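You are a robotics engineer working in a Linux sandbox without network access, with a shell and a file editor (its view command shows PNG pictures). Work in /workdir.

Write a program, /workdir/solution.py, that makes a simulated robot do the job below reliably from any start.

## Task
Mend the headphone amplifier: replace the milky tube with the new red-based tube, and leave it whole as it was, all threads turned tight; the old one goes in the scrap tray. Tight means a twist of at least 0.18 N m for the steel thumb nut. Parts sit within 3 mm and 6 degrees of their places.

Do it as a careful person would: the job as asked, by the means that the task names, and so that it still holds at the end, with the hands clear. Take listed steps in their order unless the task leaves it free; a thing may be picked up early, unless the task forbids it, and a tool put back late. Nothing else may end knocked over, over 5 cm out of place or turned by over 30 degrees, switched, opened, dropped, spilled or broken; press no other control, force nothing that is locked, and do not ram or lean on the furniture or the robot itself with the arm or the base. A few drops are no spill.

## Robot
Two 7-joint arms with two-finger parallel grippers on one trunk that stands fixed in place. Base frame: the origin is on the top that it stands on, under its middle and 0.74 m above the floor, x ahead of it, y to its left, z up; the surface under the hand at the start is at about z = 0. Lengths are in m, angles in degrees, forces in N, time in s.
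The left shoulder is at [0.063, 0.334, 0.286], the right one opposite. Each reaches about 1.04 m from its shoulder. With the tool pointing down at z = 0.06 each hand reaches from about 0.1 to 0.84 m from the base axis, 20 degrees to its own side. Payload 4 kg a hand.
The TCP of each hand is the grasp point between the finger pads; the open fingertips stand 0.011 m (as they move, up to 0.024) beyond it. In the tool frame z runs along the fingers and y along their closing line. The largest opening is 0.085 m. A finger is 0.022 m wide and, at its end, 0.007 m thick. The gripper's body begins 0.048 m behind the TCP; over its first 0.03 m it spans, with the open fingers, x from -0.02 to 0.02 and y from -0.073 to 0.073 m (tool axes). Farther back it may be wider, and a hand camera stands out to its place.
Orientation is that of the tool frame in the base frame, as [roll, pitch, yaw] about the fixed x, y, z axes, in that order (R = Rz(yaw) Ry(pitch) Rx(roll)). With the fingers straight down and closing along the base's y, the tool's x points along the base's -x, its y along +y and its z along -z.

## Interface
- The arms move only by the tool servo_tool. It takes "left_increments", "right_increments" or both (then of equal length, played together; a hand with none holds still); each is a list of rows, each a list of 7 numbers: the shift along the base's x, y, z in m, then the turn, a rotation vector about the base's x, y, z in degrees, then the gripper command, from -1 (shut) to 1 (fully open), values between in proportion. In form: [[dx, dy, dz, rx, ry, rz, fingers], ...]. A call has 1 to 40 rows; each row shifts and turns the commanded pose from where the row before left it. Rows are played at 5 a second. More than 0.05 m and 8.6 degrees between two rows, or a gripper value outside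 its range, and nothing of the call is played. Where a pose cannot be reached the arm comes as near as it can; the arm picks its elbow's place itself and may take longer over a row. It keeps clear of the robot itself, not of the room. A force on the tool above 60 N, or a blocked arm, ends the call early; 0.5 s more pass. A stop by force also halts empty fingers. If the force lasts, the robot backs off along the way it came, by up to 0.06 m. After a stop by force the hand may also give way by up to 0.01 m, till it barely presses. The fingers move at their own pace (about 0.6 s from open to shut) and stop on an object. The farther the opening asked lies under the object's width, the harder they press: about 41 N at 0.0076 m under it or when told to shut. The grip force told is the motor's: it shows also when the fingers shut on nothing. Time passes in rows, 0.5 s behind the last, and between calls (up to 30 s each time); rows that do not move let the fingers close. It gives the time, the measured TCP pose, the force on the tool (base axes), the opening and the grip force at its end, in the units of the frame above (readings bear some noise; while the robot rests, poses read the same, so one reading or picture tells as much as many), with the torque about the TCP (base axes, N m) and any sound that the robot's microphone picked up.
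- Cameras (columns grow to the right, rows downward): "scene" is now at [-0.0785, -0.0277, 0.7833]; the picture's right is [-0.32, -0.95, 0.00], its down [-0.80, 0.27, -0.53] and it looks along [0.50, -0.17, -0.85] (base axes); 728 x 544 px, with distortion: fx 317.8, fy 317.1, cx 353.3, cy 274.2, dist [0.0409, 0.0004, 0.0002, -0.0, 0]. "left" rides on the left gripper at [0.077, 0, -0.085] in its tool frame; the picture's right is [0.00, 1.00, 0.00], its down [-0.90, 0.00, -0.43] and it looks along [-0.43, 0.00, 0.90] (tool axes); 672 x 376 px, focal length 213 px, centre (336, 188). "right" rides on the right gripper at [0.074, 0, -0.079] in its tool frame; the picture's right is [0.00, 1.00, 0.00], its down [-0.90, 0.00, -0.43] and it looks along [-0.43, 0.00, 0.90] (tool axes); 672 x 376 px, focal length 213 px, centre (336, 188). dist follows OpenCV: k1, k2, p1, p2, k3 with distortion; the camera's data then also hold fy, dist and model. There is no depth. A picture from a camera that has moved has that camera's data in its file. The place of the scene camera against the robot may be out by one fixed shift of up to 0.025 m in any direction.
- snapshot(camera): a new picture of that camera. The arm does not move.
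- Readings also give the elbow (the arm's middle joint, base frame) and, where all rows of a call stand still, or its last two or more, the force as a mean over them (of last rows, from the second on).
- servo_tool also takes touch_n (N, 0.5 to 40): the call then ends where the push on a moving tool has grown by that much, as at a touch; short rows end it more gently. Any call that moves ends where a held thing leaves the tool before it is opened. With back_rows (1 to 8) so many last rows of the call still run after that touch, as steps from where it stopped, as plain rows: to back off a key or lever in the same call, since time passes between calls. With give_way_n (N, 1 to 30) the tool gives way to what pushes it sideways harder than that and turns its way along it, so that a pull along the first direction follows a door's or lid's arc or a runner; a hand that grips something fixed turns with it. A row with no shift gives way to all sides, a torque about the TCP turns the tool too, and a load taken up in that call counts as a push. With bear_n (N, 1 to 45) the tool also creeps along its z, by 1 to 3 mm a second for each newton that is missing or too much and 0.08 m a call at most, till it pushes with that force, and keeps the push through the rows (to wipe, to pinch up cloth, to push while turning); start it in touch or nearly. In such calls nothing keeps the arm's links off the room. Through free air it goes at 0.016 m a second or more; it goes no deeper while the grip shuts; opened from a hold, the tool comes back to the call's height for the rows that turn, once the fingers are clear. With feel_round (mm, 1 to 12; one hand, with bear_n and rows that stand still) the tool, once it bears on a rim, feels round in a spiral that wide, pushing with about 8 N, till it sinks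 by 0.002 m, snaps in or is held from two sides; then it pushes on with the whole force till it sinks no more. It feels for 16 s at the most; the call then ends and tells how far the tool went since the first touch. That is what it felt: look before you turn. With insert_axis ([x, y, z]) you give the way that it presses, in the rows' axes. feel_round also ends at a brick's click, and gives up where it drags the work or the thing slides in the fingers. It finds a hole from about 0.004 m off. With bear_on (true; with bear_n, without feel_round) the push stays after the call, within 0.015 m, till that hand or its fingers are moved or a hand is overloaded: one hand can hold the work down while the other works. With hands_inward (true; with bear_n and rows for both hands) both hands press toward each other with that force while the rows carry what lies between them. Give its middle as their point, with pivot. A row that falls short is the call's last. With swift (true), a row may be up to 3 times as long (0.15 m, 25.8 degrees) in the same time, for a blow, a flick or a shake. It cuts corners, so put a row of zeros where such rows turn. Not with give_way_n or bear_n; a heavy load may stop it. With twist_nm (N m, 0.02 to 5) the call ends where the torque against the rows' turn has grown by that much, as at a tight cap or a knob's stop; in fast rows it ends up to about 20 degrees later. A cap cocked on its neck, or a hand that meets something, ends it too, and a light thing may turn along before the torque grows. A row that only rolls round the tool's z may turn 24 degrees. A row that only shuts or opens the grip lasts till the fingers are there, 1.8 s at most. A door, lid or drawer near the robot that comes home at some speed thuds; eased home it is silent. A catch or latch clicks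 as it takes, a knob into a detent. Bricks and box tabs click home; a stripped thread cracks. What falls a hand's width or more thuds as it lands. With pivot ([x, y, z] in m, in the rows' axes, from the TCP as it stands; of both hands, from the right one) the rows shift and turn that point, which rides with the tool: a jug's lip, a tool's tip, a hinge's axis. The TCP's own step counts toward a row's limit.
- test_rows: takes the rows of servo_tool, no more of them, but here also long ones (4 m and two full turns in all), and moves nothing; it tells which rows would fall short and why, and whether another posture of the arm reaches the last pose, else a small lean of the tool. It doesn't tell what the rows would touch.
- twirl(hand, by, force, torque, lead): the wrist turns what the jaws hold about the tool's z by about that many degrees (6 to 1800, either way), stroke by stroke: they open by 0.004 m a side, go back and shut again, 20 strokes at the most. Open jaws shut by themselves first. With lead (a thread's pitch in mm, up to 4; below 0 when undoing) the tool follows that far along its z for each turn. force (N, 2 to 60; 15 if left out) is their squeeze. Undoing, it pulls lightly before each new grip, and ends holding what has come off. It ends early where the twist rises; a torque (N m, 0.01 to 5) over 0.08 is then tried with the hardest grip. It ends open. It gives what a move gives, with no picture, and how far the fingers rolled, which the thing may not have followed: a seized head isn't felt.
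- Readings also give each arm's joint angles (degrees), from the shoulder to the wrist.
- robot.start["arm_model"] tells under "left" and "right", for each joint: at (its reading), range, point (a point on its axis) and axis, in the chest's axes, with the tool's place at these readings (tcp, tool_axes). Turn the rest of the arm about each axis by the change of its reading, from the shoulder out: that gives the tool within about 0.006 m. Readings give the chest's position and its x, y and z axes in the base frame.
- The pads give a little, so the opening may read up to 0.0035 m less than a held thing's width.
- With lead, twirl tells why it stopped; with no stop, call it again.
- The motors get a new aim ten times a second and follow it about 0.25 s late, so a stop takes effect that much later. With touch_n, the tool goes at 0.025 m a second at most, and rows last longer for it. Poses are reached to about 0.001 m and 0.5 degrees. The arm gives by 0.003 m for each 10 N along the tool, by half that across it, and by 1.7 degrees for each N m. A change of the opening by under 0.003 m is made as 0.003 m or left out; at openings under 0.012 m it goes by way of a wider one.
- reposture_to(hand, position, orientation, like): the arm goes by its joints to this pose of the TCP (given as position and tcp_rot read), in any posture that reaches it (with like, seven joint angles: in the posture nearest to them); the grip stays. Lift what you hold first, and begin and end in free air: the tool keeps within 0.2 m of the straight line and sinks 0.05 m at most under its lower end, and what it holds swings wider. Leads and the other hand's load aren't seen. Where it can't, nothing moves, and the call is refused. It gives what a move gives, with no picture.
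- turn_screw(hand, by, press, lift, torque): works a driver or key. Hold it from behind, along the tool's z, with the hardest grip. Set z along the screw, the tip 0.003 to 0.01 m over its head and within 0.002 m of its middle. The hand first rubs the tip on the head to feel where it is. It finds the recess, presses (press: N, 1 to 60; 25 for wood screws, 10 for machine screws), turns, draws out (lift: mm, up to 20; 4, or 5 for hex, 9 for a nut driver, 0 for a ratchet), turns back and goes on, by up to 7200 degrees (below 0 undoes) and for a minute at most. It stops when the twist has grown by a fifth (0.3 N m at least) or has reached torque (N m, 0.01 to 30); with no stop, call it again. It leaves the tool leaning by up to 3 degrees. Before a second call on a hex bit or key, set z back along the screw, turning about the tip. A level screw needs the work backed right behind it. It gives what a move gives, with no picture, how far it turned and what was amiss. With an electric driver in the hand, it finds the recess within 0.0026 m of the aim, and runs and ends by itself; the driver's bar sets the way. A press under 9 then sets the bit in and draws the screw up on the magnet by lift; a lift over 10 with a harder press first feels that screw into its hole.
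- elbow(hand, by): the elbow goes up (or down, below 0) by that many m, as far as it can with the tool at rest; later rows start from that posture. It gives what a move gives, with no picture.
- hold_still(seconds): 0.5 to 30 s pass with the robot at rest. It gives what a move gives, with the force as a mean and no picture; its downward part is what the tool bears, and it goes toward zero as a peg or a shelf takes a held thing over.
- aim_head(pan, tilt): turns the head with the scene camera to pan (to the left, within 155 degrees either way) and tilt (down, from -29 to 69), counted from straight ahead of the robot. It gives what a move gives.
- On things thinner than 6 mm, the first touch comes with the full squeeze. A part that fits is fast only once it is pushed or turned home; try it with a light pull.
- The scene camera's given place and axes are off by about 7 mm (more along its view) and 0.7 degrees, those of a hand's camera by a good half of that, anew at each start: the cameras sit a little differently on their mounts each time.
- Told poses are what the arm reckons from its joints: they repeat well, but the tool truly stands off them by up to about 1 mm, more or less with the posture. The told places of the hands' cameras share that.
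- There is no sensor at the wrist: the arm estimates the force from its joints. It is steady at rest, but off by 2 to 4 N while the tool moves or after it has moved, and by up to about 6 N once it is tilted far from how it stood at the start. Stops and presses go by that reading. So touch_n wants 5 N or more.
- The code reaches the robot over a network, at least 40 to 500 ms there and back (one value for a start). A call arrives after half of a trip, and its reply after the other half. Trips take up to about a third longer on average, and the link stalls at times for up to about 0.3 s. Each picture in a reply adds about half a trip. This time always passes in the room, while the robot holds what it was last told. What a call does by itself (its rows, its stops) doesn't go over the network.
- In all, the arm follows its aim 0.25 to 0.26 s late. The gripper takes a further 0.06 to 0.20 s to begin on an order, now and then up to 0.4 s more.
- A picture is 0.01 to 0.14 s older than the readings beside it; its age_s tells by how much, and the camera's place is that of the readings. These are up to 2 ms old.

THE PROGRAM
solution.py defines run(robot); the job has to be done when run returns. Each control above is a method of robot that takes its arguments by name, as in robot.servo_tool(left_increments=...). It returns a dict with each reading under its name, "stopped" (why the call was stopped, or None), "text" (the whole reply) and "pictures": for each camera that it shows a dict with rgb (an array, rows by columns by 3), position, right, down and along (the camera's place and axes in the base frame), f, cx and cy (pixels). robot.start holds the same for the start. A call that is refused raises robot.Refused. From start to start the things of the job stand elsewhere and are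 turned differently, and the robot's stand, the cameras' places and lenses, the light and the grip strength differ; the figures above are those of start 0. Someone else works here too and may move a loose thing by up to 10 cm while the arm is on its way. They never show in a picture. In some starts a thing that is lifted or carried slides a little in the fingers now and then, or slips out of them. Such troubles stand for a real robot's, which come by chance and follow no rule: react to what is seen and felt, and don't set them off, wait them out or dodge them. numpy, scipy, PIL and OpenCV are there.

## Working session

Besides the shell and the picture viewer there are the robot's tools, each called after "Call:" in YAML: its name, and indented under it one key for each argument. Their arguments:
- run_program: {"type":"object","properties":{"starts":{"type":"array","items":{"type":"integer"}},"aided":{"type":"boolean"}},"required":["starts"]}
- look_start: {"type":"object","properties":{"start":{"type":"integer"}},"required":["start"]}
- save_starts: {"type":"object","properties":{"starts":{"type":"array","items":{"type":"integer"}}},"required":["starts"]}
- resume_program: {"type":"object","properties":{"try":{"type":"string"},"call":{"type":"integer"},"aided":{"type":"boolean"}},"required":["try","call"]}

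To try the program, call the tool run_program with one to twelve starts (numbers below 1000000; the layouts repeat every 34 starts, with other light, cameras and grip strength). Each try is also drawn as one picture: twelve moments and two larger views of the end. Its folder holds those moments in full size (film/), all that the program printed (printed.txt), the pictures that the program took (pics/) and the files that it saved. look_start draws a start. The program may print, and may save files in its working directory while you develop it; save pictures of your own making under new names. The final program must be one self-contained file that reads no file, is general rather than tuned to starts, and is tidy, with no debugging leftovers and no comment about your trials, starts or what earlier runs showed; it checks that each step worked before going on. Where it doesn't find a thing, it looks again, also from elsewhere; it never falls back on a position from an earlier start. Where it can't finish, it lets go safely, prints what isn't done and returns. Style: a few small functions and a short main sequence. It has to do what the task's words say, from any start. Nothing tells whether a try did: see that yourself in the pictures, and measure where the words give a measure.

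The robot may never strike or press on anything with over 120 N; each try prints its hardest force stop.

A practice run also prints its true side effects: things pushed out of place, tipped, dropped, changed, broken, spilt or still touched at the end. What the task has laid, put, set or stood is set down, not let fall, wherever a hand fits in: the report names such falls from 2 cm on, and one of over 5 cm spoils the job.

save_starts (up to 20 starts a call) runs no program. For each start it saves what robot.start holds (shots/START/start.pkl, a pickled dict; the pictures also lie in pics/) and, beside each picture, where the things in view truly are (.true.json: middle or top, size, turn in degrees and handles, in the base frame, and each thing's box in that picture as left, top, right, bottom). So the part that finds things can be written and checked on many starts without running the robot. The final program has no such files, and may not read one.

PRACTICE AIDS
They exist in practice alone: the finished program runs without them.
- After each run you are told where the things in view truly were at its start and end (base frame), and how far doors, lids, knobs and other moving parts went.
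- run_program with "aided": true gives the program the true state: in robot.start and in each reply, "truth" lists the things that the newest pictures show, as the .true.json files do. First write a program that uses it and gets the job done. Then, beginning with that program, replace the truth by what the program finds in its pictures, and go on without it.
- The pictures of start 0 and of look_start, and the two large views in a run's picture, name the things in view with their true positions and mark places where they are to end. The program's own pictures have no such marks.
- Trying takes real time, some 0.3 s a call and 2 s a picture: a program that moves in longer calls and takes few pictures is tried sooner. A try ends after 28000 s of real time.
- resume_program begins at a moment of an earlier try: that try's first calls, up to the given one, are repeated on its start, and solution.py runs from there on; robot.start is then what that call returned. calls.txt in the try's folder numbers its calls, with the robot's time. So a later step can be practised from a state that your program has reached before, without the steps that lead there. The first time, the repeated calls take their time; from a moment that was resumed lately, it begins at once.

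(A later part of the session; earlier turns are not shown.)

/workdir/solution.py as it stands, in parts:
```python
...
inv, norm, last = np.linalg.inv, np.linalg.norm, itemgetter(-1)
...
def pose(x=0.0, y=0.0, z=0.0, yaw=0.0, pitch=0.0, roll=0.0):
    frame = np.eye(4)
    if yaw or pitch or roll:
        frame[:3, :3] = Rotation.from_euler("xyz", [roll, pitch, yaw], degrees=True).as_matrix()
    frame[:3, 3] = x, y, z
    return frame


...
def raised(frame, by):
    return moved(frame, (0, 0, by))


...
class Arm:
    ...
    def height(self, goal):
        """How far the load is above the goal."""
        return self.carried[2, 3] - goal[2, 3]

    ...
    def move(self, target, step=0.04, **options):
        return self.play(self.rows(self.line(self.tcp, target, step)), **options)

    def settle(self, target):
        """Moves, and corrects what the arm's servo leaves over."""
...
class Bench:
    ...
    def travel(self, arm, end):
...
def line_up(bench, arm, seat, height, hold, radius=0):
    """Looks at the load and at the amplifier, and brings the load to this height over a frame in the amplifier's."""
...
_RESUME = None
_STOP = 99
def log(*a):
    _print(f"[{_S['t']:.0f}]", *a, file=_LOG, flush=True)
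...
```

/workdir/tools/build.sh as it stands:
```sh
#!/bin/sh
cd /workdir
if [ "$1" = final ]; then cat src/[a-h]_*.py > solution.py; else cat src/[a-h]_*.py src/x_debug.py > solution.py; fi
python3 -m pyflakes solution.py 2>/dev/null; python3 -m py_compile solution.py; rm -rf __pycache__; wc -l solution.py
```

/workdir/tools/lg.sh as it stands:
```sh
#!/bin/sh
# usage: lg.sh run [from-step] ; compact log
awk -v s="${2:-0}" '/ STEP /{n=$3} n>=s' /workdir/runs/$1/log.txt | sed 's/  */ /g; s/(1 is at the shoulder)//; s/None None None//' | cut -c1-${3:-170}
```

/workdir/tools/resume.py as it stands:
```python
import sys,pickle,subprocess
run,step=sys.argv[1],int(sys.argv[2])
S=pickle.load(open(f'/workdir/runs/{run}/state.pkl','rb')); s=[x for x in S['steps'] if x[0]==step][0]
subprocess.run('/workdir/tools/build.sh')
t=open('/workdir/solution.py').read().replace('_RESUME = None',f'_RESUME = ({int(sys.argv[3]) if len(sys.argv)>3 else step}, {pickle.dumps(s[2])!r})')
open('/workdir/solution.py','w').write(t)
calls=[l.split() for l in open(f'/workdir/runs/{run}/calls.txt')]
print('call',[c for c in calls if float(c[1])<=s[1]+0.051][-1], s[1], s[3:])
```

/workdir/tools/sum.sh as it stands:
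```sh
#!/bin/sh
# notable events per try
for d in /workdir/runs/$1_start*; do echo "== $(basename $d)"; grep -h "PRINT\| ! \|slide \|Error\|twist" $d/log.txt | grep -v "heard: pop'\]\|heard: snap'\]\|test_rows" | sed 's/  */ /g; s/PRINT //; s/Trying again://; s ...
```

Call:
run_program:
  starts: [6,18,24,25,26,27,28,29,30,31,32,33]
  aided: true

```text
start 6: the program ran to its end; ended at 1100 s after 587 calls; force stops 0; side effects: none; picture: runs/043_start6/film.png
truly, at the start (base frame, m): tube shield middle [0.183, -0.1, 0.097], turned -90.0 degrees; tube cage middle [0.183, -0.1, 0.105], turned -90.0 degrees; red-based tube middle [0.153, -0.272, 0.024], turned -12.0 degrees; steel thumb nut middle [0.183, -0.028, 0.158], turned -90.0 degrees; steel thumb nut middle [0.183, -0.172, 0.158], turned -90.0 degrees; scrap top [0.175, 0.118, 0.014], turned -90.0 degrees; amp leaflet middle [0.52, -0.5, 0.133], turned -89.0 degrees; blue tape carton middle [0.565, 0.16, 0.009], turned -93.0 degrees; headphone amplifier middle [0.215, -0.1, 0.085], turned -90.0 degrees
truly, at the end (base frame, m): tube shield middle [0.181, -0.097, 0.097], turned -90.0 degrees; tube cage middle [0.18, -0.097, 0.105], turned -91.0 degrees; steel thumb nut middle [0.181, -0.025, 0.158], turned -99.0 degrees; steel thumb nut middle [0.179, -0.169, 0.158], turned 75.0 degrees; milky tube middle [0.183, 0.116, 0.028], turned 121.0 degrees; scrap top [0.175, 0.119, 0.014], turned -90.0 degrees; yellow band t-shirt middle [0.273, -0.665, 0.035], its own corners (two of the hem, then the upper outer ends) [[0.193, -0.659, 0.002], [0.272, -0.639, 0.001], [0.291, -0.763, 0.001], [0.213, -0.592, 0.003]], the middle of its top edge [0.366, -0.717, 0.002], 18%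 lying open; blue patch plug middle [0.02, 0.607, 0.006], turned 0.0 degrees; small brown tray middle [0.098, -0.768, 0.009], turned -90.0 degrees; orange patch lead middle [0.07, 0.563, 0.003]; blue patch plug middle [-0.02, 0.607, 0.006], turned 0.0 degrees; blue patch lead middle [0.0, 0.507, 0.003]; orange patch plug middle [0.05, 0.463, 0.006], turned 0.0 degrees; orange cloth middle [0.31, 0.534, 0.018], its own corners [[0.297, 0.542, 0.001], [0.24, 0.448, 0.002], [0.333, 0.529, 0.003], [0.354, 0.663, -0.001]], 29% lying open; white patch lead middle [-0.07, 0.562, 0.003]; white patch plug middle [-0.05, 0.463, 0.006], turned 0.0 degrees
end 18 cpu 77

start 18: the program ran to its end; ended at 1037 s after 566 calls; force stops 0; side effects: none; picture: runs/043_start18/film.png
truly, at the start (base frame, m): tube shield middle [0.183, -0.1, 0.097], turned -90.0 degrees; tube cage middle [0.183, -0.1, 0.105], turned -90.0 degrees; output tube middle [0.183, -0.058, 0.096], turned -90.0 degrees; output tube middle [0.183, -0.142, 0.096], turned -90.0 degrees; red-based tube middle [0.129, -0.488, 0.014], turned -117.0 degrees; steel thumb nut middle [0.183, -0.028, 0.158], turned -90.0 degrees; steel thumb nut middle [0.183, -0.172, 0.158], turned -90.0 degrees; scrap top [0.175, 0.118, 0.014], turned -90.0 degrees; blue tape carton middle [0.565, 0.16, 0.009], turned -93.0 degrees; headphone amplifier middle [0.215, -0.1, 0.085], turned -90.0 degrees; black project board middle [0.26, -0.1, 0.011], turned -90.0 degrees; amp leaflet middle [0.519, -0.566, 0.133], turned -91.0 degrees
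truly, at the end (base frame, m): tube shield middle [0.184, -0.098, 0.097], turned -92.0 degrees; tube cage middle [0.183, -0.097, 0.105], turned -92.0 degrees; output tube middle [0.185, -0.055, 0.096], turned -92.0 degrees; steel thumb nut middle [0.186, -0.025, 0.158], turned -95.0 degrees; steel thumb nut middle [0.182, -0.169, 0.158], turned 83.0 degrees; milky tube middle [0.171, 0.112, 0.028], turned -3.0 degrees; scrap top [0.175, 0.118, 0.014], turned -90.0 degrees; yellow band t-shirt middle [0.273, -0.665, 0.035], its own corners (two of the hem, then the upper outer ends) [[0.193, -0.659, 0.002], [0.272, -0.639, 0.001], [0.291, -0.763, 0.001], [0.213, -0.592, 0.003]], the middle of its top edge [0.366, -0.717, 0.002], 18% lying open; blue patch plug middle [0.02, 0.607, 0.006], turned 0.0 degrees; small brown tray middle [0.098, -0.768, 0.009], turned -90.0 degrees; orange patch lead middle [0.07, 0.563, 0.003]; blue patch plug middle [-0.02, 0.607, 0.006], turned 0.0 degrees; blue patch lead middle [0.0, 0.507, 0.003]; orange patch plug middle [0.05, 0.463, 0.006], turned 0.0 degrees; orange cloth middle [0.31, 0.534, 0.018], its own corners [[0.297, 0.542, 0.001], [0.24, 0.448, 0.002], [0.333, 0.529, 0.003], [0.354, 0.663, -0.001]], 29% lying open; white patch lead middle [-0.07, 0.562, 0.003]
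end 18 cpu 84

start 24: the program ran to its end; ended at 690 s after 380 calls; force stops 0; side effects: none; picture: runs/043_start24/film.png
truly, at the start (base frame, m): tube shield middle [0.183, -0.1, 0.097], turned -90.0 degrees; tube cage middle [0.183, -0.1, 0.105], turned -90.0 degrees; red-based tube middle [0.141, -0.248, 0.024], turned -157.0 degrees; steel thumb nut middle [0.183, -0.028, 0.158], turned -90.0 degrees; steel thumb nut middle [0.183, -0.172, 0.158], turned -90.0 degrees; scrap top [0.175, 0.118, 0.014], turned -90.0 degrees; amp leaflet middle [0.509, -0.506, 0.133], turned -90.0 degrees; headphone amplifier middle [0.215, -0.1, 0.085], turned -90.0 degrees; black project board middle [0.26, -0.1, 0.011], turned -90.0 degrees; blue tape carton middle [0.565, 0.16, 0.009], turned -93.0 degrees
truly, at the end (base frame, m): tube shield middle [0.18, -0.101, 0.097], turned -90.0 degrees; retainer bar middle [0.181, -0.1, 0.142], turned -91.0 degrees; tube cage middle [0.356, -0.215, 0.056], turned -90.0 degrees; output tube middle [0.182, -0.058, 0.096], turned -90.0 degrees; output tube middle [0.181, -0.142, 0.096], turned -90.0 degrees; steel thumb nut middle [0.359, 0.111, 0.018], turned 165.0 degrees; steel thumb nut middle [0.299, 0.054, 0.018], turned 18.0 degrees; milky tube middle [0.175, 0.11, 0.028], turned 142.0 degrees; scrap top [0.175, 0.118, 0.014], turned -90.0 degrees; yellow band t-shirt middle [0.273, -0.665, 0.035], its own corners (two of the hem, then the upper outer ends) [[0.193, -0.659, 0.002], [0.272, -0.639, 0.001], [0.291, -0.763, 0.001], [0.213, -0.592, 0.003]], the middle of its top edge [0.366, -0.717, 0.002], 18% lying open; blue patch plug middle [0.02, 0.607, 0.006], turned 0.0 degrees; small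 brown tray middle [0.098, -0.768, 0.009], turned -90.0 degrees; orange patch lead middle [0.07, 0.563, 0.003]; blue patch plug middle [-0.02, 0.607, 0.006], turned 0.0 degrees; blue patch lead middle [0.0, 0.507, 0.003]; orange patch plug middle [0.05, 0.463, 0.006], turned 0.0 degrees
the left thumb nut slipped out of the fingers
the cage slipped out of the fingers
there is no way to move the cage
there is no way to move the cage
there is no way to move the cage
there is no way to move the cage
there is no way to move the cage
there is no way to move the cage
there is no way to move the cage
there is no way to move the cage
there is no way to move the cage
Not done: the cage could not be put in its seat
end 14 cpu 79

start 25: the program ran to its end; ended at 991 s after 550 calls; force stops 0; side effects: none; picture: runs/043_start25/film.png
truly, at the start (base frame, m): tube shield middle [0.366, -0.129, 0.097], turned 135.0 degrees; tube cage middle [0.366, -0.129, 0.105], turned 135.0 degrees; output tube middle [0.395, -0.159, 0.096], turned 135.0 degrees; output tube middle [0.336, -0.1, 0.096], turned 135.0 degrees; red-based tube middle [0.309, 0.055, 0.014], turned -173.0 degrees; steel thumb nut middle [0.417, -0.18, 0.158], turned 135.0 degrees; steel thumb nut middle [0.315, -0.078, 0.158], turned 135.0 degrees; scrap top [0.525, -0.278, 0.014], turned 135.0 degrees; headphone amplifier middle [0.343, -0.152, 0.085], turned 135.0 degrees; scrap tray middle [0.525, -0.278, 0.023], turned 135.0 degrees; black project board middle [0.311, -0.184, 0.011], turned 135.0 degrees; blue tape carton middle [0.279, -0.583, 0.009], turned 132.0 degrees; red tape carton middle [0.389, -0.7, 0.009], turned 139.0 degrees
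truly, at the end (base frame, m): tube cage middle [0.363, -0.132, 0.105], turned 135.0 degrees; red-based tube middle [0.363, -0.132, 0.096], turned 68.0 degrees; steel thumb nut middle [0.414, -0.182, 0.158], turned 90.0 degrees; steel thumb nut middle [0.312, -0.081, 0.158], turned -100.0 degrees; milky tube middle [0.534, -0.267, 0.028], turned -165.0 degrees; scrap top [0.525, -0.278, 0.014], turned 135.0 degrees; blue tape carton middle [0.279, -0.583, 0.009], turned 132.0 degrees; red tape carton middle [0.389, -0.7, 0.009], turned 139.0 degrees
end 18 cpu 52

start 26: the program ran to its end; ended at 1142 s after 585 calls; force stops 0; side effects: none; picture: runs/043_start26/film.png
truly, at the start (base frame, m): tube shield middle [0.183, -0.1, 0.097], turned -90.0 degrees; tube cage middle [0.183, -0.1, 0.105], turned -90.0 degrees; red-based tube middle [0.173, -0.459, 0.014], turned 95.0 degrees; steel thumb nut middle [0.183, -0.028, 0.158], turned -90.0 degrees; steel thumb nut middle [0.183, -0.172, 0.158], turned -90.0 degrees; scrap top [0.175, 0.118, 0.014], turned -90.0 degrees; headphone amplifier middle [0.215, -0.1, 0.085], turned -90.0 degrees; blue tape carton middle [0.565, 0.16, 0.009], turned -93.0 degrees; black project board middle [0.26, -0.1, 0.011], turned -90.0 degrees; amp leaflet middle [0.527, -0.574, 0.133], turned -92.0 degrees
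truly, at the end (base frame, m): tube shield middle [0.178, -0.095, 0.097], turned -92.0 degrees; tube cage middle [0.178, -0.094, 0.105], turned -92.0 degrees; steel thumb nut middle [0.18, -0.022, 0.158], turned -96.0 degrees; steel thumb nut middle [0.175, -0.166, 0.158], turned 78.0 degrees; milky tube middle [0.179, 0.117, 0.028], turned 124.0 degrees; scrap top [0.175, 0.119, 0.014], turned -90.0 degrees; yellow band t-shirt middle [0.273, -0.665, 0.035], its own corners (two of the hem, then the upper outer ends) [[0.193, -0.659, 0.002], [0.272, -0.639, 0.001], [0.291, -0.763, 0.001], [0.213, -0.592, 0.003]], the middle of its top edge [0.366, -0.717, 0.002], 18% lying open; blue patch plug middle [0.02, 0.607, 0.006], turned 0.0 degrees; small brown tray middle [0.098, -0.768, 0.009], turned -90.0 degrees; orange patch lead middle [0.07, 0.563, 0.003]; blue patch plug middle [-0.02, 0.607, 0.006], turned 0.0 degrees; blue patch lead middle [0.0, 0.507, 0.003]; orange patch plug middle [0.05, 0.463, 0.006], turned 0.0 degrees; orange cloth middle [0.31, 0.534, 0.018], its own corners [[0.297, 0.542, 0.001], [0.24, 0.448, 0.002], [0.333, 0.529, 0.003], [0.354, 0.663, -0.001]], 29% lying open; white patch lead middle [-0.07, 0.562, 0.003]; white patch plug middle [-0.05, 0.463, 0.006], turned 0.0 degrees
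end 18 cpu 83

start 27: the program ran to its end; ended at 1242 s after 656 calls; force stops 0; side effects: none; picture: runs/043_start27/film.png
truly, at the start (base frame, m): tube shield middle [0.183, -0.1, 0.097], turned -90.0 degrees; tube cage middle [0.183, -0.1, 0.105], turned -90.0 degrees; red-based tube middle [0.092, -0.202, 0.014], turned -178.0 degrees; steel thumb nut middle [0.183, -0.028, 0.158], turned -90.0 degrees; steel thumb nut middle [0.183, -0.172, 0.158], turned -90.0 degrees; scrap top [0.175, 0.118, 0.014], turned -90.0 degrees; amp leaflet middle [0.519, -0.486, 0.133], turned -89.0 degrees; blue tape carton middle [0.565, 0.16, 0.009], turned -93.0 degrees; headphone amplifier middle [0.215, -0.1, 0.085], turned -90.0 degrees; black project board middle [0.26, -0.1, 0.011], turned -90.0 degrees
truly, at the end (base frame, m): tube shield middle [0.184, -0.097, 0.097], turned -165.0 degrees; tube cage middle [0.184, -0.098, 0.105], turned -92.0 degrees; output tube middle [0.185, -0.055, 0.096], turned -92.0 degrees; steel thumb nut middle [0.186, -0.025, 0.158], turned -131.0 degrees; steel thumb nut middle [0.182, -0.169, 0.158], turned 79.0 degrees; milky tube middle [0.17, 0.109, 0.028], turned -10.0 degrees; scrap top [0.175, 0.118, 0.014], turned -90.0 degrees; yellow band t-shirt middle [0.273, -0.665, 0.035], its own corners (two of the hem, then the upper outer ends) [[0.193, -0.659, 0.002], [0.272, -0.639, 0.001], [0.291, -0.763, 0.001], [0.213, -0.592, 0.003]], the middle of its top edge [0.366, -0.717, 0.002], 18% lying open; purple patch plug middle [0.16, 0.607, 0.006], turned 0.0 degrees; blue patch plug middle [0.02, 0.607, 0.006], turned 0.0 degrees; small brown tray middle [0.098, -0.768, 0.009], turned -90.0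 degrees; orange patch lead middle [0.07, 0.563, 0.003]; blue patch plug middle [-0.02, 0.607, 0.006], turned 0.0 degrees; blue patch lead middle [0.0, 0.507, 0.003]; orange patch plug middle [0.05, 0.463, 0.006], turned 0.0 degrees; orange cloth middle [0.31, 0.534, 0.018], its own corners [[0.297, 0.542, 0.001], [0.24, 0.448, 0.002], [0.333, 0.529, 0.003], [0.354, 0.663, -0.001]], 29% lying open
the new tube does not go into its place
the shield is not where it was
end 18 cpu 88

start 28: the program ran to its end; ended at 1223 s after 538 calls; force stops 0; side effects: none; picture: runs/043_start28/film.png
truly, at the start (base frame, m): tube shield middle [0.366, -0.129, 0.097], turned 135.0 degrees; tube cage middle [0.366, -0.129, 0.105], turned 135.0 degrees; output tube middle [0.395, -0.159, 0.096], turned 135.0 degrees; red-based tube middle [0.267, 0.1, 0.014], turned 51.0 degrees; steel thumb nut middle [0.417, -0.18, 0.158], turned 135.0 degrees; steel thumb nut middle [0.315, -0.078, 0.158], turned 135.0 degrees; scrap top [0.525, -0.278, 0.014], turned 135.0 degrees; scrap tray middle [0.525, -0.278, 0.023], turned 135.0 degrees; headphone amplifier middle [0.343, -0.152, 0.085], turned 135.0 degrees; black project board middle [0.311, -0.184, 0.011], turned 135.0 degrees; blue tape carton middle [0.279, -0.583, 0.009], turned 132.0 degrees
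truly, at the end (base frame, m): tube cage middle [0.367, -0.128, 0.105], turned 135.0 degrees; red-based tube middle [0.367, -0.128, 0.096], turned 52.0 degrees; steel thumb nut middle [0.418, -0.179, 0.158], turned -63.0 degrees; steel thumb nut middle [0.316, -0.077, 0.158], turned 129.0 degrees; milky tube middle [0.529, -0.269, 0.028], turned -162.0 degrees; scrap top [0.526, -0.277, 0.014], turned 135.0 degrees; blue tape carton middle [0.279, -0.583, 0.009], turned 132.0 degrees; red tape carton middle [0.389, -0.7, 0.009], turned 139.0 degrees
end 18 cpu 40

start 29: the program ran to its end; ended at 644 s after 317 calls; force stops 0; side effects: none; picture: runs/043_start29/film.png
truly, at the start (base frame, m): tube shield middle [0.183, -0.1, 0.097], turned -90.0 degrees; tube cage middle [0.183, -0.1, 0.105], turned -90.0 degrees; red-based tube middle [0.08, -0.219, 0.014], turned -118.0 degrees; steel thumb nut middle [0.183, -0.028, 0.158], turned -90.0 degrees; steel thumb nut middle [0.183, -0.172, 0.158], turned -90.0 degrees; scrap top [0.175, 0.118, 0.014], turned -90.0 degrees; amp leaflet middle [0.534, -0.446, 0.133], turned -89.0 degrees; headphone amplifier middle [0.215, -0.1, 0.085], turned -90.0 degrees; black project board middle [0.26, -0.1, 0.011], turned -90.0 degrees; blue tape carton middle [0.565, 0.16, 0.009], turned -93.0 degrees
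truly, at the end (base frame, m): tube shield middle [0.181, -0.101, 0.097], turned -91.0 degrees; retainer bar middle [0.181, -0.1, 0.142], turned -90.0 degrees; tube cage middle [0.363, -0.267, 0.056], turned -89.0 degrees; output tube middle [0.182, -0.058, 0.096], turned -90.0 degrees; output tube middle [0.181, -0.142, 0.096], turned -90.0 degrees; steel thumb nut middle [0.357, 0.13, 0.018], turned 166.0 degrees; steel thumb nut middle [0.267, 0.055, 0.018], turned -44.0 degrees; milky tube middle [0.17, 0.11, 0.028], turned -4.0 degrees; scrap top [0.174, 0.118, 0.014], turned -90.0 degrees; yellow band t-shirt middle [0.273, -0.665, 0.035], its own corners (two of the hem, then the upper outer ends) [[0.193, -0.659, 0.002], [0.272, -0.639, 0.001], [0.291, -0.763, 0.001], [0.213, -0.592, 0.003]], the middle of its top edge [0.366, -0.717, 0.002], 18% lying open; small brown tray middle [0.098, -0.768, 0.009], turned -90.0 degrees; blue patch plug middle [0.02, 0.607, 0.006], turned 0.0 degrees; orange patch lead middle [0.07, 0.563, 0.003]; blue patch plug middle [-0.02, 0.607, 0.006], turned 0.0 degrees; blue patch lead middle [0.0, 0.507, 0.003]; orange patch plug middle [0.05, 0.463, 0.006], turned 0.0 degrees
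the cage is not where it was
there is no way to move the cage
there is no way to move the cage
there is no way to move the cage
there is no way to move the cage
there is no way to move the cage
there is no way to move the cage
there is no way to move the cage
there is no way to move the cage
there is no way to move the cage
Not done: the cage could not be put in its seat
end 14 cpu 43

start 30: the program ran to its end; ended at 1120 s after 629 calls; force stops 0; side effects: none; picture: runs/043_start30/film.png
truly, at the start (base frame, m): tube shield middle [0.183, -0.1, 0.097], turned -90.0 degrees; tube cage middle [0.183, -0.1, 0.105], turned -90.0 degrees; red-based tube middle [0.084, -0.238, 0.014], turned 25.0 degrees; steel thumb nut middle [0.183, -0.028, 0.158], turned -90.0 degrees; steel thumb nut middle [0.183, -0.172, 0.158], turned -90.0 degrees; scrap top [0.175, 0.118, 0.014], turned -90.0 degrees; amp leaflet middle [0.542, -0.488, 0.133], turned -88.0 degrees; blue tape carton middle [0.565, 0.16, 0.009], turned -93.0 degrees; headphone amplifier middle [0.215, -0.1, 0.085], turned -90.0 degrees; yellow band t-shirt middle [0.273, -0.665, 0.035], its own corners (two of the hem, then the upper outer ends) [[0.193, -0.659, 0.002], [0.272, -0.639, 0.001], [0.291, -0.763, 0.001], [0.213, -0.592, 0.003]], the middle of its top edge [0.366, -0.717, 0.002], 18% lying open; black project board middle [0.26, -0.1, 0.011], turned -90.0 degrees
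truly, at the end (base frame, m): tube shield middle [0.186, -0.097, 0.097], turned -92.0 degrees; tube cage middle [0.187, -0.097, 0.105], turned -92.0 degrees; steel thumb nut middle [0.188, -0.026, 0.158], turned -64.0 degrees; steel thumb nut middle [0.184, -0.17, 0.158], turned 83.0 degrees; milky tube middle [0.164, 0.108, 0.028], turned -25.0 degrees; scrap top [0.176, 0.118, 0.014], turned -90.0 degrees; yellow band t-shirt middle [0.273, -0.665, 0.035], its own corners (two of the hem, then the upper outer ends) [[0.193, -0.659, 0.002], [0.272, -0.639, 0.001], [0.291, -0.763, 0.001], [0.213, -0.592, 0.003]], the middle of its top edge [0.366, -0.717, 0.002], 18% lying open; blue patch plug middle [0.02, 0.607, 0.006], turned 0.0 degrees; small brown tray middle [0.098, -0.768, 0.009], turned -90.0 degrees; orange patch lead middle [0.07, 0.563, 0.003]; blue patch plug middle [-0.02, 0.607, 0.006], turned 0.0 degrees; blue patch lead middle [0.0, 0.507, 0.003]; orange patch plug middle [0.05, 0.463, 0.006], turned 0.0 degrees; orange cloth middle [0.31, 0.534, 0.018], its own corners [[0.297, 0.542, 0.001], [0.24, 0.448, 0.002], [0.333, 0.529, 0.003], [0.354, 0.663, -0.001]], 29% lying open; white patch lead middle [-0.07, 0.562, 0.003]; white patch plug middle [-0.05, 0.463, 0.006], turned 0.0 degrees
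the left thumb nut is not where it was
end 18 cpu 84

start 31: the program ran to its end; ended at 1011 s after 605 calls; force stops 0; side effects: none; picture: runs/043_start31/film.png
truly, at the start (base frame, m): tube shield middle [0.183, -0.1, 0.097], turned -90.0 degrees; tube cage middle [0.183, -0.1, 0.105], turned -90.0 degrees; red-based tube middle [0.191, -0.249, 0.024], turned 62.0 degrees; steel thumb nut middle [0.183, -0.028, 0.158], turned -90.0 degrees; steel thumb nut middle [0.183, -0.172, 0.158], turned -90.0 degrees; scrap top [0.175, 0.118, 0.014], turned -90.0 degrees; amp leaflet middle [0.518, -0.481, 0.133], turned -91.0 degrees; blue tape carton middle [0.565, 0.16, 0.009], turned -93.0 degrees
truly, at the end (base frame, m): tube shield middle [0.18, -0.098, 0.097], turned -90.0 degrees; tube cage middle [0.181, -0.098, 0.105], turned -91.0 degrees; steel thumb nut middle [0.181, -0.026, 0.158], turned -128.0 degrees; steel thumb nut middle [0.18, -0.17, 0.158], turned 146.0 degrees; milky tube middle [0.171, 0.114, 0.028], turned -5.0 degrees; scrap top [0.175, 0.118, 0.014], turned -90.0 degrees; yellow band t-shirt middle [0.273, -0.665, 0.035], its own corners (two of the hem, then the upper outer ends) [[0.193, -0.659, 0.002], [0.272, -0.639, 0.001], [0.291, -0.763, 0.001], [0.213, -0.592, 0.003]], the middle of its top edge [0.366, -0.717, 0.002], 18% lying open; blue patch plug middle [0.02, 0.607, 0.006], turned 0.0 degrees; small brown tray middle [0.098, -0.768, 0.009], turned -90.0 degrees; orange patch lead middle [0.07, 0.563, 0.003]; blue patch plug middle [-0.02, 0.607, 0.006], turned 0.0 degrees; blue patch lead middle [0.0, 0.507, 0.003]; orange patch plug middle [0.05, 0.463, 0.006], turned 0.0 degrees; orange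 cloth middle [0.31, 0.534, 0.018], its own corners [[0.297, 0.542, 0.001], [0.24, 0.448, 0.002], [0.333, 0.529, 0.003], [0.354, 0.663, -0.001]], 29% lying open; white patch lead middle [-0.07, 0.562, 0.003]; white patch plug middle [-0.05, 0.463, 0.006], turned 0.0 degrees
end 18 cpu 48

start 32: the program ran to its end; ended at 1143 s after 591 calls; force stops 0; side effects: none; picture: runs/043_start32/film.png
truly, at the start (base frame, m): tube shield middle [0.183, -0.1, 0.097], turned -90.0 degrees; tube cage middle [0.183, -0.1, 0.105], turned -90.0 degrees; red-based tube middle [0.207, -0.248, 0.024], turned 170.0 degrees; steel thumb nut middle [0.183, -0.028, 0.158], turned -90.0 degrees; steel thumb nut middle [0.183, -0.172, 0.158], turned -90.0 degrees; scrap top [0.175, 0.118, 0.014], turned -90.0 degrees; amp leaflet middle [0.531, -0.508, 0.133], turned -92.0 degrees; blue tape carton middle [0.565, 0.16, 0.009], turned -93.0 degrees; yellow band t-shirt middle [0.273, -0.665, 0.035], its own corners (two of the hem, then the upper outer ends) [[0.193, -0.659, 0.002], [0.272, -0.639, 0.001], [0.291, -0.763, 0.001], [0.213, -0.592, 0.003]], the middle of its top edge [0.366, -0.717, 0.002], 18% lying open; headphone amplifier middle [0.215, -0.1, 0.085], turned -90.0 degrees; red tape carton middle [0.57, 0.32, 0.009], turned -86.0 degrees; black project board middle [0.26, -0.1, 0.011], turned -90.0 degrees
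truly, at the end (base frame, m): tube shield middle [0.182, -0.096, 0.097], turned -92.0 degrees; tube cage middle [0.182, -0.095, 0.105], turned -93.0 degrees; output tube middle [0.184, -0.054, 0.096], turned -92.0 degrees; steel thumb nut middle [0.185, -0.024, 0.158], turned -97.0 degrees; steel thumb nut middle [0.179, -0.168, 0.158], turned 169.0 degrees; milky tube middle [0.176, 0.11, 0.028], turned 141.0 degrees; scrap top [0.175, 0.119, 0.014], turned -90.0 degrees; yellow band t-shirt middle [0.273, -0.665, 0.035], its own corners (two of the hem, then the upper outer ends) [[0.193, -0.659, 0.002], [0.272, -0.639, 0.001], [0.291, -0.763, 0.001], [0.213, -0.592, 0.003]], the middle of its top edge [0.366, -0.717, 0.002], 18% lying open; small brown tray middle [0.098, -0.768, 0.009], turned -90.0 degrees; blue patch plug middle [0.02, 0.607, 0.006], turned 0.0 degrees; orange patch lead middle [0.07, 0.563, 0.003]; blue patch plug middle [-0.02, 0.607, 0.006], turned 0.0 degrees; blue patch lead middle [0.0, 0.507, 0.003]; orange patch plug middle [0.05, 0.463, 0.006], turned 0.0 degrees; orange cloth middle [0.31, 0.534, 0.018], its own corners [[0.297, 0.542, 0.001], [0.24, 0.448, 0.002], [0.333, 0.529, 0.003], [0.354, 0.663, -0.001]], 29% lying open; white patch lead middle [-0.07, 0.562, 0.003]
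end 18 cpu 58

start 33: the program ran to its end; ended at 1063 s after 613 calls; force stops 0; side effects: none; picture: runs/043_start33/film.png
truly, at the start (base frame, m): tube shield middle [0.183, -0.1, 0.097], turned -90.0 degrees; tube cage middle [0.183, -0.1, 0.105], turned -90.0 degrees; output tube middle [0.183, -0.058, 0.096], turned -90.0 degrees; red-based tube middle [0.22, -0.366, 0.024], turned 174.0 degrees; steel thumb nut middle [0.183, -0.028, 0.158], turned -90.0 degrees; steel thumb nut middle [0.183, -0.172, 0.158], turned -90.0 degrees; scrap top [0.175, 0.118, 0.014], turned -90.0 degrees; blue tape carton middle [0.565, 0.16, 0.009], turned -93.0 degrees; amp leaflet middle [0.528, -0.563, 0.133], turned -87.0 degrees; red tape carton middle [0.57, 0.32, 0.009], turned -86.0 degrees; headphone amplifier middle [0.215, -0.1, 0.085], turned -90.0 degrees; yellow band t-shirt middle [0.273, -0.665, 0.035], its own corners (two of the hem, then the upper outer ends) [[0.193, -0.659, 0.002], [0.272, -0.639, 0.001], [0.291, -0.763, 0.001], [0.213, -0.592, 0.003]], the middle of its top edge [0.366, -0.717, 0.002], 18% lying open; black project board middle [0.26, -0.1, 0.011], turned -90.0 degrees
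truly, at the end (base frame, m): tube shield middle [0.182, -0.099, 0.097], turned -90.0 degrees; tube cage middle [0.181, -0.1, 0.105], turned -90.0 degrees; output tube middle [0.181, -0.057, 0.096], turned -90.0 degrees; steel thumb nut middle [0.182, -0.027, 0.158], turned -95.0 degrees; steel thumb nut middle [0.181, -0.171, 0.159], turned 132.0 degrees; milky tube middle [0.179, 0.113, 0.028], turned 145.0 degrees; scrap top [0.175, 0.118, 0.014], turned -90.0 degrees; yellow band t-shirt middle [0.273, -0.665, 0.035], its own corners (two of the hem, then the upper outer ends) [[0.193, -0.659, 0.002], [0.272, -0.639, 0.001], [0.291, -0.763, 0.001], [0.213, -0.592, 0.003]], the middle of its top edge [0.366, -0.717, 0.002], 18% lying open; blue patch plug middle [0.02, 0.607, 0.006], turned 0.0 degrees; small brown tray middle [0.098, -0.768, 0.009], turned -90.0 degrees; orange patch lead middle [0.07, 0.563, 0.003]; blue patch plug middle [-0.02, 0.607, 0.006], turned 0.0 degrees; blue patch lead middle [0.0, 0.507, 0.003]; orange patch plug middle [0.05, 0.463, 0.006], turned 0.0 degrees; orange cloth middle [0.31, 0.534, 0.018], its own corners [[0.297, 0.542, 0.001], [0.24, 0.448, 0.002], [0.333, 0.529, 0.003], [0.354, 0.663, -0.001]], 29% lying open; white patch lead middle [-0.07, 0.562, 0.003]
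end 18 cpu 75
```

```bash
cd /workdir && tools/sum.sh 043 150 6 | grep -v "^$" | cut -c1-170; for r in 24 29; do tools/lg.sh 043_start$r 3 150 | grep "cage\|!" | grep -v "None *$\|no way" | head -20; done
```

```text
== 043_start18
t0.05,0.12 t0.09,0.12 t-0.04,0.01 t0.28,0.38 t0.23,0.39 t0.12,0.20 t0.07,0.17 t0.02,0.08 t0.29,0.44 t0.30,0.42 [1026] Done: the new tube is in, both thumb nuts are tight 
== 043_start24
[269] slide servo_tool left thumb nut [ -1. 1. -31.] tilt 0 z 0.195
[269] ! servo_tool ['stopped in row 7 (left hand): the held thing left the tool'] [0.1826, -0.029, 0.2135] [-0.1, -1.6, 0.8] 0.0151
[269]  the left thumb nut slipped out of the fingers
[286] slide servo_tool left thumb nut [3. 2. 6.] tilt 0 z 0.184
[290] slide servo_tool left thumb nut [ 1. -2. 6.] tilt 0 z 0.203
[632] ! servo_tool ['the left tool went since the first touch: [-0.0005, -0.0004, -0.0099]', 'stopped in row 2 (left hand): it sank and bears again, o
== 043_start25
t-0.03,0.03 t-0.05,0.01 t0.19,0.35 t0.16,0.27 t-0.04,0.00 t-0.06,-0.01 t0.17,0.27 t0.15,0.35 [983] Done: the new tube is in, both thumb nuts are tight and the milky tube 
== 043_start26
[117] slide servo_tool new tube [-3. -1. 1.] tilt 92 z 0.039
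[128] slide servo_tool new tube [ 2. -3. 1.] tilt 91 z 0.242
t-0.01,0.13 t-0.05,0.03 t-0.01,0.11 t0.19,0.43 t0.22,0.36 t-0.02,0.09 t-0.05,0.07 t-0.02,0.07 t0.12,0.28 [1124] slide servo_tool right thumb nut [-4. 0. 2.] tilt 0 z 0.15
t0.24,0.35 [1130] Done: the new tube is in, both thumb nuts are tight and the milky tube lies in the scrap tray.
== 043_start27
[266] slide servo_tool left thumb nut [ 0. 1. -3.] tilt 0 z 0.202
[437] slide servo_tool cage [-1. 1. -7.] tilt 0 z 0.063
[543] slide servo_tool new tube [ 1. 1. -4.] tilt 0 z 0.23
[555] slide servo_tool new tube [ 1. 1. -3.] tilt 0 z 0.112
[576] ! servo_tool ['the left tool went since the first touch: [0.0018, -0.0032, -0.0011]'] [0.1824, -0.1043, 0.1319] [-4.6, 3.8, 6.1] 0.0256
[579] slide servo_tool new tube [ 1. 2. -2.] tilt 4 z 0.109
== 043_start28
t-0.02,0.03 t-0.02,0.03 t0.23,0.42 t0.19,0.42 t-0.01,0.04 t-0.05,-0.01 t0.22,0.36 t0.18,0.32 [1210] Done: the new tube is in, both thumb nuts are tight and the milky tube
== 043_start29
[589] ! servo_tool ['the left tool went since the first touch: [0.0007, -0.0012, -0.0001]'] [0.1812, -0.1022, 0.1317] [-0.7, 5.2, 7.5] 0.0381
[624]  the cage is not where it was
[624]  there is no way to move the cage
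[624]  there is no way to move the cage
[624]  there is no way to move the cage
[624]  there is no way to move the cage
== 043_start30
[738]  the left thumb nut is not where it was
t0.05,0.10 t0.10,0.15 t-0.04,0.00 t0.18,0.25 t0.22,0.35 [928] slide servo_tool left thumb nut [ 3. -1. 1.] tilt 0 z 0.157
t0.22,0.36 t-0.09,-0.04 t0.01,0.07 t-0.01,0.04 t-0.02,0.03 t0.08,0.27 [1100] slide servo_tool right thumb nut [-3. -0. -0.] tilt 0 z 0.158
t0.20,0.34 [1109] Done: the new tube is in, both thumb nuts are tight and the milky tube lies in the scrap tray.
== 043_start31
t0.06,0.18 t-0.05,0.08 t-0.03,0.04 t0.03,0.08 t-0.03,0.04 t0.19,0.34 t0.21,0.34 t0.03,0.15 t-0.05,0.02 t0.03,0.08 t-0.05,0.00 t0.04,0.11 t0.12,0.32 t0.17,0.30 [1000] Done
== 043_start32
t0.07,0.11 t0.08,0.13 t0.21,0.38 t0.30,0.43 t0.01,0.07 t0.06,0.12 t0.31,0.42 t0.10,0.17 t0.16,0.27 [1126] slide servo_tool right thumb nut [-2. 2. 1.] tilt 0 z 0.157
t0.12,0.27 [1130] Done: the new tube is in, both thumb nuts are tight and the milky tube lies in the scrap tray.
== 043_start33
t0.06,0.16 t0.05,0.10 t0.02,0.08 t-0.07,0.02 t0.02,0.14 t0.08,0.17 t0.21,0.34 t0.23,0.38 t0.01,0.06 t-0.08,0.02 t0.03,0.14 t0.02,0.06 t0.06,0.23 t0.12,0.27 [1049] Done: t
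== 043_start6
t-0.10,-0.07 t-0.12,-0.06 t0.16,0.31 t0.25,0.38 t-0.08,-0.03 t-0.09,-0.02 t0.19,0.33 t0.13,0.28 [1088] Done: the new tube is in, both thumb nuts are tight and the milky t
[58] ! test_rows ['left hand would fall short: row 4, 5, 6 (row 4: the arm would meet the other arm; short by 0.022 m and 41.0 degrees; another postur
[58] ! test_rows ['left hand would fall short: row 4, 5 (row 4: the arm would meet the other arm; short by 0.022 m and 41.0 degrees; another posture o
[58] ! test_rows ['left hand would fall short: row 4, 5, 6 (row 4: the arm would meet the other arm; short by 0.024 m and 40.0 degrees; another postur
[58] ! test_rows ['left hand would fall short: row 4, 5 (row 4: the arm would meet the other arm; short by 0.024 m and 40.0 degrees; another posture o
[161] plan left cage on_the_mat 0 115.0 160.0 10.0 / 0 0 0 hold 0.0 0.0 86.0 / 180 0 0 
[269] ! servo_tool ['stopped in row 7 (left hand): the held thing left the tool; the commanded pose is now the measured one'] [0.1826, -0.029, 0.2135]
[444] STEP 6 transfer cage
[444] plan left cage on_the_mat 0.85 115.0 160.0 10.0 / 0 0 0 hold 0.0 0.0 86.0 / 180 0 0 
[466] let go cage 115.1 160.0 10.0 / 0 -0 0 F [-0.3 -0.3 3.4] w 0.0562
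[469] #25 standing cage sup 0.57 114.5 159.9 10.0 / 0 0 0 err [0.5 0. 0. ] yaw 0.4 
[541] ! servo_tool ['heard: pop'] [0.1792, -0.1007, 0.1467] [0.3, -0.4, -0.8] 0.0259
[594] ! servo_tool ['heard: snap'] [0.1809, -0.1005, 0.1239] [0.8, -0.7, 3.1] 0.0259
[632] ! servo_tool ['the left tool went since the first touch: [-0.0005, -0.0004, -0.0099]', 'stopped in row 2 (left hand): it sank and bears again, o
[657] STEP 14 transfer cage
[657] plan left cage in_its_seat 0.85 -0.1 -1.8 59.0 / 0 0 -0 hold 0.0 0.0 86.0 / 180 0 0 
[660] #56 standing cage sup 0.56 114.1 159.5 10.0 / 0 0 0 err [0.1 0.4 0. ] yaw 0.4 
[662] #57 standing cage sup 0.83 114.4 159.4 10.0 / 0 0 0 err [-0.1 0. -0. ] yaw 0.3 
[668] #58 held cage d -0.8 0.5 86.9 / 180 -0 0 err [-1.2 -0.1 -0. ] yaw 0.3 w 0.0562
[671] slide servo_tool cage [ 14. -1. -119.] tilt 0 z 0.175
[671] ! servo_tool ['stopped in row 5 (left hand): the held thing left the tool; the commanded pose is now the measured one'] [0.3422, -0.2147, 0.216]
[102] plan left cage on_the_mat 0 115.0 160.0 10.0 / 0 0 -0 hold 0.0 0.0 86.0 / 180 0 0 
[369] STEP 6 transfer cage
[369] plan left cage on_the_mat 0.85 115.0 160.0 10.0 / 0 0 -0 hold 0.0 0.0 86.0 / 180 0 0 
[404] let go cage 114.6 159.5 10.5 / -0 0 -0 F [-1.1 -0.4 -1.1] w 0.0561
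[408] #19 standing cage sup 0.70 115.0 161.0 10.0 / 0 0 0 err [1.3 0.4 0. ] yaw 0.2 
[481] ! servo_tool ['heard: pop'] [0.1797, -0.1002, 0.147] [-1.1, 0.8, -0.3] 0.0261
[535] ! servo_tool ['heard: snap'] [0.1818, -0.1006, 0.1223] [1.3, 1.6, 2.3] 0.0255
[589] ! servo_tool ['the left tool went since the first touch: [0.0007, -0.0012, -0.0001]'] [0.1812, -0.1022, 0.1317] [-0.7, 5.2, 7.5] 0.0381
[618] STEP 14 transfer cage
[618] plan left cage in_its_seat 0.85 -0.1 -2.1 59.0 / 0 0 -0 hold 0.0 0.0 86.0 / 180 0 0 
[621] #50 standing cage sup 0.63 115.3 160.9 10.0 / 0 0 0 err [1.2 0.2 0. ] yaw 0.2 
[624] #51 standing cage sup 0.67 167.6 180.1 10.0 / 0 0 2 err [ 0.6 -0.1 0. ] yaw 0.7 cpu 3.4
[624] PRINT Trying again: the cage is not where it was
[624] #52 standing cage sup 0.66 167.5 180.1 10.0 / 0 0 2 err [0.6 0. 0. ] yaw 0.7 
[624] #53 standing cage sup 0.68 167.5 180.1 10.0 / 0 0 2 err [0.6 0. 0. ] yaw 0.7 
[624] #54 standing cage sup 0.68 167.4 180.1 10.0 / 0 0 2 err [0.6 0.1 0. ] yaw 0.7 
[624] #55 standing cage sup 0.68 167.5 180.2 10.0 / 0 0 2 err [0.7 0. 0. ] yaw 0.7 
[624] #56 standing cage sup 0.68 167.5 180.2 10.0 / 0 0 2 err [ 0.7 0. -0. ] yaw 0.7 
[624] #57 standing cage sup 0.68 167.4 180.2 10.0 / 0 0 2 err [0.7 0.1 0. ] yaw 0.7 
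[624] #58 standing cage sup 0.67 167.5 180.1 10.0 / 0 0 2 err [0.6 0. 0. ] yaw 0.7 
```

```bash
cd /workdir && tools/lg.sh 043_start27 11 190 | grep -v "standing amp" | head -60
```

```text
[525] STEP 11 transfer new tube
[525] plan left new tube in_its_seat 0.85 0.5 -3.3 60.0 / 0 0 90 hold 0.0 0.0 62.0 / 180 0 -90 
[529] #36 tube 0.52 -170.9 143.9 10.0 / 0 0 90 err [-1.9 -0.2 -0.5]
[529] #36 tube 0.53 -171.1 144.1 10.0 / 0 0 90 err [-1.7 0.1 -0.5]
[532] #37 tube 0.42 -170.3 144.3 10.0 / 0 0 90 err [-1.5 -0.8 -0.5]
[532] #37 tube 0.21 -150.8 139.9 24.4 / -179 89 -15 err [ 3.9 13.9 -22.3]
[539] took 0.026 39.9 q [ 55. 30. 15. 119. -14. 32. 59.] F [ 0.2 0.9 -0.3]
[539] #38 held new tube d 0.4 0.2 62.9 / 180 0 -90 err [-0.6 -0.7 -0.5] tilt 1 w 0.026
[543] slide servo_tool new tube [ 1. 1. -4.] tilt 0 z 0.23
[546] #39 held new tube d 0.9 0.8 64.3 / 180 0 -90 err [-1.3 -1.7 1.7] w 0.0256
[553] push False from 0.3 -0.2 175.8 / 0 -0 90 to -0.5 -0.0 75.9 / 0 -0 90 F [-0.2 1.7 -1.8]
[553] #40 held new tube d 0.6 0.8 62.9 / 180 0 -90 err [-0.8 -0.9 3.8] w 0.0256
[555] slide servo_tool new tube [ 1. 1. -3.] tilt 0 z 0.112
[559] push True from -0.2 -0.9 76.1 / 0 0 90 to 0.1 -0.1 71.9 / -0 0 90 F [ 1.7 1.1 -1.3]
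[576] ! servo_tool ['the left tool went since the first touch: [0.0018, -0.0032, -0.0011]'] [0.1824, -0.1043, 0.1319] [-4.6, 3.8, 6.1] 0.0256
[578] #41 held new tube d 0.9 0.8 63.4 / 180 0 -90 err [-1.2 -2.1 2.6] tilt 4 w 0.0256
[579] slide servo_tool new tube [ 1. 2. -2.] tilt 4 z 0.109
[581] push True from 0.5 0.1 73.8 / -0 -0 90 to 1.6 0.4 70.6 / -0 0 90 F [ 0.7 1.2 -0.5]
[587] ! servo_tool ['the left tool went since the first touch: [0.0011, -0.003, -0.0075]', 'stopped in row 2 (left hand): it sank and bears again, or is held from two sides; the commanded po
[588] #42 held new tube d 0.8 0.7 63.3 / 180 0 -90 err [-0.5 -2.2 2.2] tilt 6 w 0.0256
[591] slide servo_tool new tube [ 0. 3. -2.] tilt 12 z 0.105
[591] push True from -0.2 1.9 73.8 / -0 -0 90 to 5.4 2.0 69.0 / -0 0 90 F [ 0. 1.7 -0.9]
[609] ! servo_tool ['the left tool went since the first touch: [0.0006, -0.0034, -0.0014]'] [0.1819, -0.1095, 0.1299] [-0.3, -2.7, 6.5] 0.0256
[610] #43 held new tube d 0.8 0.7 63.3 / 180 0 -90 err [-1.1 -2.5 0.1] tilt 12 w 0.0256
[614] slide servo_tool new tube [ 1. 3. -1.] tilt 13 z 0.104
[614] push True from 0.4 -1.2 70.2 / -0 0 90 to 6.4 1.8 68.1 / -1 -0 90 F [0.5 0.6 0.3]
[632] ! servo_tool ['the left tool went since the first touch: [0.0003, -0.0027, -0.0008]'] [0.181, -0.1102, 0.1298] [2.0, -0.3, 6.5] 0.0256
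[633] #44 held new tube d 0.8 0.7 63.3 / 180 0 -90 err [-1.3 -3.1 0.3] tilt 13 w 0.0256
[634] slide servo_tool new tube [ 1. 3. -0.] tilt 13 z 0.106
[638] push True from -1.2 0.6 69.8 / 0 -0 90 to 2.7 1.9 69.1 / -1 -0 90 F [ 0.4 0.6 -0.4]
[656] ! servo_tool ['the left tool went since the first touch: [0.0019, -0.0034, -0.003]'] [0.183, -0.1073, 0.129] [-5.5, -3.0, 10.6] 0.0256
[657] #45 held new tube d 0.6 1.3 63.3 / 180 0 -90 err [-1.4 -1.6 0.5] tilt 10 w 0.0256
[663] slide servo_tool new tube [1. 3. 0.] tilt 16 z 0.103
[663] push True from 1.7 0.1 69.0 / -0 0 90 to 7.3 1.2 67.1 / -1 -0 90 F [0.4 1.5 0. ]
[680] ! servo_tool ['the left tool went since the first touch: [0.0002, -0.0026, -0.0004]'] [0.1812, -0.1108, 0.1286] [-1.4, -0.1, 6.0] 0.0256
[681] PRINT Trying again: the new tube does not go into its place
[681] plan left new tube on_the_mat 0 -170.0 145.0 10.0 / 0 0 90 hold 1.3 0.3 63.3 / 180 0 -90 
[684] slide servo_tool new tube [ 1. 3. -0.] tilt 16 z 0.23
[694] push True from -169.8 147.4 99.8 / 0 0 90 to -171.4 148.7 10.4 / 0 -0 90 F [-0.2 0.6 1.3]
[694] let go new tube -170.7 145.7 10.4 / 0 -0 90 F [-0.2 0.6 1.3] w 0.0256
[697] #46 tube 0.57 -171.8 133.6 24.6 / -178 89 -175 err [-0.2 -0.7 -0.1] tilt 92
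[700] #47 tube 0.63 -171.3 133.0 24.5 / -179 89 -177 err [-1.3 -1.2 -0.2] tilt 92
[700] #47 tube 0.65 -171.3 133.5 24.6 / 179 89 180 err [-1.9 -1.2 -0.1] tilt 92
[700] plan left new tube on_the_mat 0.85 None 
[700] plan right new tube on_the_mat 0.85 None 
[700] plan left new tube laid_on_the_mat 0.97 -220.9 65.7 24.0 / -105 90 0 hold -16.6 -1.8 18.7 / -0 -73 -174 cpu 7.3
[713] #48 tube 0.46 -172.6 134.5 24.6 / 180 89 -180 err [-0.8 0.1 -0.1] tilt 92
[713] #48 tube 0.45 -172.6 134.7 24.6 / 180 89 180 err [-0.9 0.1 -0.1] tilt 92
[719] took 0.0288 36.1 q [ 30. 33. -16. 135. -25. -3. 74.] F [ 1. 1.1 -0.3]
[735] push True from -221.2 68.2 114.1 / -156 90 -51 to -221.2 69.2 23.4 / 46 90 152 F [0. 0.5 0.8]
[735] let go new tube -220.9 66.4 23.4 / 46 90 151 F [0. 0.5 0.8] w 0.0283
[738] #49 tube 0.53 -220.8 64.1 24.6 / 180 89 -75 err [-0.4 -1.1 -0.1] tilt 92
[738] #49 tube 0.53 -221.1 64.0 24.6 / -180 89 -75 err [-0.4 -1.1 -0.1] tilt 92
[742] #50 tube 0.54 -221.8 64.2 24.5 / 179 89 -75 err [-0.5 0.4 -0.2] tilt 92
[742] #50 tube 0.54 -222.1 64.3 24.6 / 180 89 -75 err [-0.3 0.3 -0.1] tilt 92
[742] plan left new tube on_the_mat 0.85 -170.0 145.0 10.0 / 0 0 -30 hold -16.7 -2.9 56.6 / 180 58 -170 cpu 2.0
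[750] #51 tube 0.54 -221.2 64.4 24.6 / 180 89 -75 err [-0.3 -0.4 -0.2] tilt 92
[750] #51 tube 0.53 -220.3 64.5 24.6 / -178 89 -70 err [-0.5 0.1 -0.1] tilt 92
[756] took 0.026 40.0 q [ 13. 49. -18. 104. -2. 59. 135.] F [ 0.1 2.7 -0.9]
[774] push True from -170.2 147.6 100.5 / -0 -0 -30 to -171.3 148.5 10.1 / -0 -0 -30 F [1.6 0.8 1.1]
```

```bash
cd /workdir && python3 tools/resume.py 043_start27 11 && sed -i 's/^_STOP = 99/_STOP = 11/' solution.py && cat >> solution.py <<'EOF'
def put_in(bench, arm, goal):
    part, seat, hold = arm.load, inv(bench.amp.frame) @ goal, arm.hold
    bench.travel(arm, raised(goal @ hold, 0.195 - goal[2, 3]))
    line_up(bench, arm, seat, 0.175 - goal[2, 3], hold, 0.13)
    arm.move(raised(bench.amp.frame @ seat @ arm.hold, part.entry + 0.008), 0.004, touch_n=6)
    line_up(bench, arm, seat, arm.height(goal), hold)
    out = []
    for y in (0, 1, -1, 2, -2):
      for x in (0, 1, -1, 2, -2):
        peck = pose(x / 1000, y / 1000)
        arm.settle(raised(bench.amp.frame @ seat @ peck @ arm.hold, 0.014))
        arm.move(raised(bench.amp.frame @ seat @ peck @ arm.hold, -0.015), 0.002, touch_n=6)
        t = [t for t in arm.reply["truth"] if t["name"] == "red-based tube"][0]
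        out.append(f"{x},{y}: {arm.height(goal) * 1000:.1f} foot {t['foot_top_z'][0]} t{t['tilt']}" + "S" * ("snap" in arm.reply["text"]))
        arm.move(raised(arm.tcp, 0.014 - arm.height(goal)), 0.004)
    log("GRID", "; ".join(out))
    raise ValueError
EOF
```

```text
1330 solution.py
call ['253', '525.0', 's', 'servo_tool'] 525.0 (254,)
```

Call:
resume_program:
  try: "043_start27"
  call: 253
  aided: true

```text
start 27: the program ran to its end; ended at 651 s after 121 calls; force stops 0; side effects: ta tube is still touched; picture: runs/044_start27/film.png
truly, at the start (base frame, m): tube shield middle [0.183, -0.1, 0.097], turned -90.0 degrees; tube cage middle [0.183, -0.1, 0.105], turned -90.0 degrees; red-based tube middle [0.092, -0.202, 0.014], turned -178.0 degrees; steel thumb nut middle [0.183, -0.028, 0.158], turned -90.0 degrees; steel thumb nut middle [0.183, -0.172, 0.158], turned -90.0 degrees; scrap top [0.175, 0.118, 0.014], turned -90.0 degrees; amp leaflet middle [0.519, -0.486, 0.133], turned -89.0 degrees; blue tape carton middle [0.565, 0.16, 0.009], turned -93.0 degrees; headphone amplifier middle [0.215, -0.1, 0.085], turned -90.0 degrees; black project board middle [0.26, -0.1, 0.011], turned -90.0 degrees
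truly, at the end (base frame, m): tube shield middle [0.343, 0.01, 0.048], turned -90.0 degrees; retainer bar middle [0.26, -0.101, 0.118], turned -90.0 degrees; tube cage middle [0.342, -0.214, 0.056], turned -89.0 degrees; output tube middle [0.181, -0.058, 0.096], turned -90.0 degrees; output tube middle [0.181, -0.142, 0.096], turned -90.0 degrees; red-based tube middle [0.178, -0.102, 0.107], turned 63.0 degrees; steel thumb nut middle [0.357, 0.13, 0.018], turned 165.0 degrees; steel thumb nut middle [0.268, 0.055, 0.018], turned 135.0 degrees; milky tube middle [0.17, 0.109, 0.028], turned -9.0 degrees; scrap top [0.175, 0.118, 0.014], turned -90.0 degrees; headphone amplifier middle [0.213, -0.1, 0.085], turned -90.0 degrees; black project board middle [0.26, -0.1, 0.011], turned -90.0 degrees; scrap tray middle [0.175, 0.118, 0.023], turned -90.0 degrees; yellow band t-shirt middle [0.273, -0.665, 0.035], its own corners (two of the hem, then the upper outer ends) [[0.193, -0.659, 0.002], [0.272, -0.639, 0.001], [0.291, -0.763, 0.001], [0.213, -0.592, 0.003]], the middle of its top edge [0.366, -0.717, 0.002], 18% lying open; small brown tray middle [0.098, -0.768, 0.009], turned -90.0 degrees
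 if part in bench.nuts else put_in)(bench, arm, goal)
    ~~~~~~~~~~~~~~~~~~~~~~~~~~~~~~~~~~~~~~~~~~~~~~~~^^^^^^^^^^^^^^^^^^
  File "solution.py", line 1347, in put_in
    raise ValueError
ValueError

end 11 cpu 4
```

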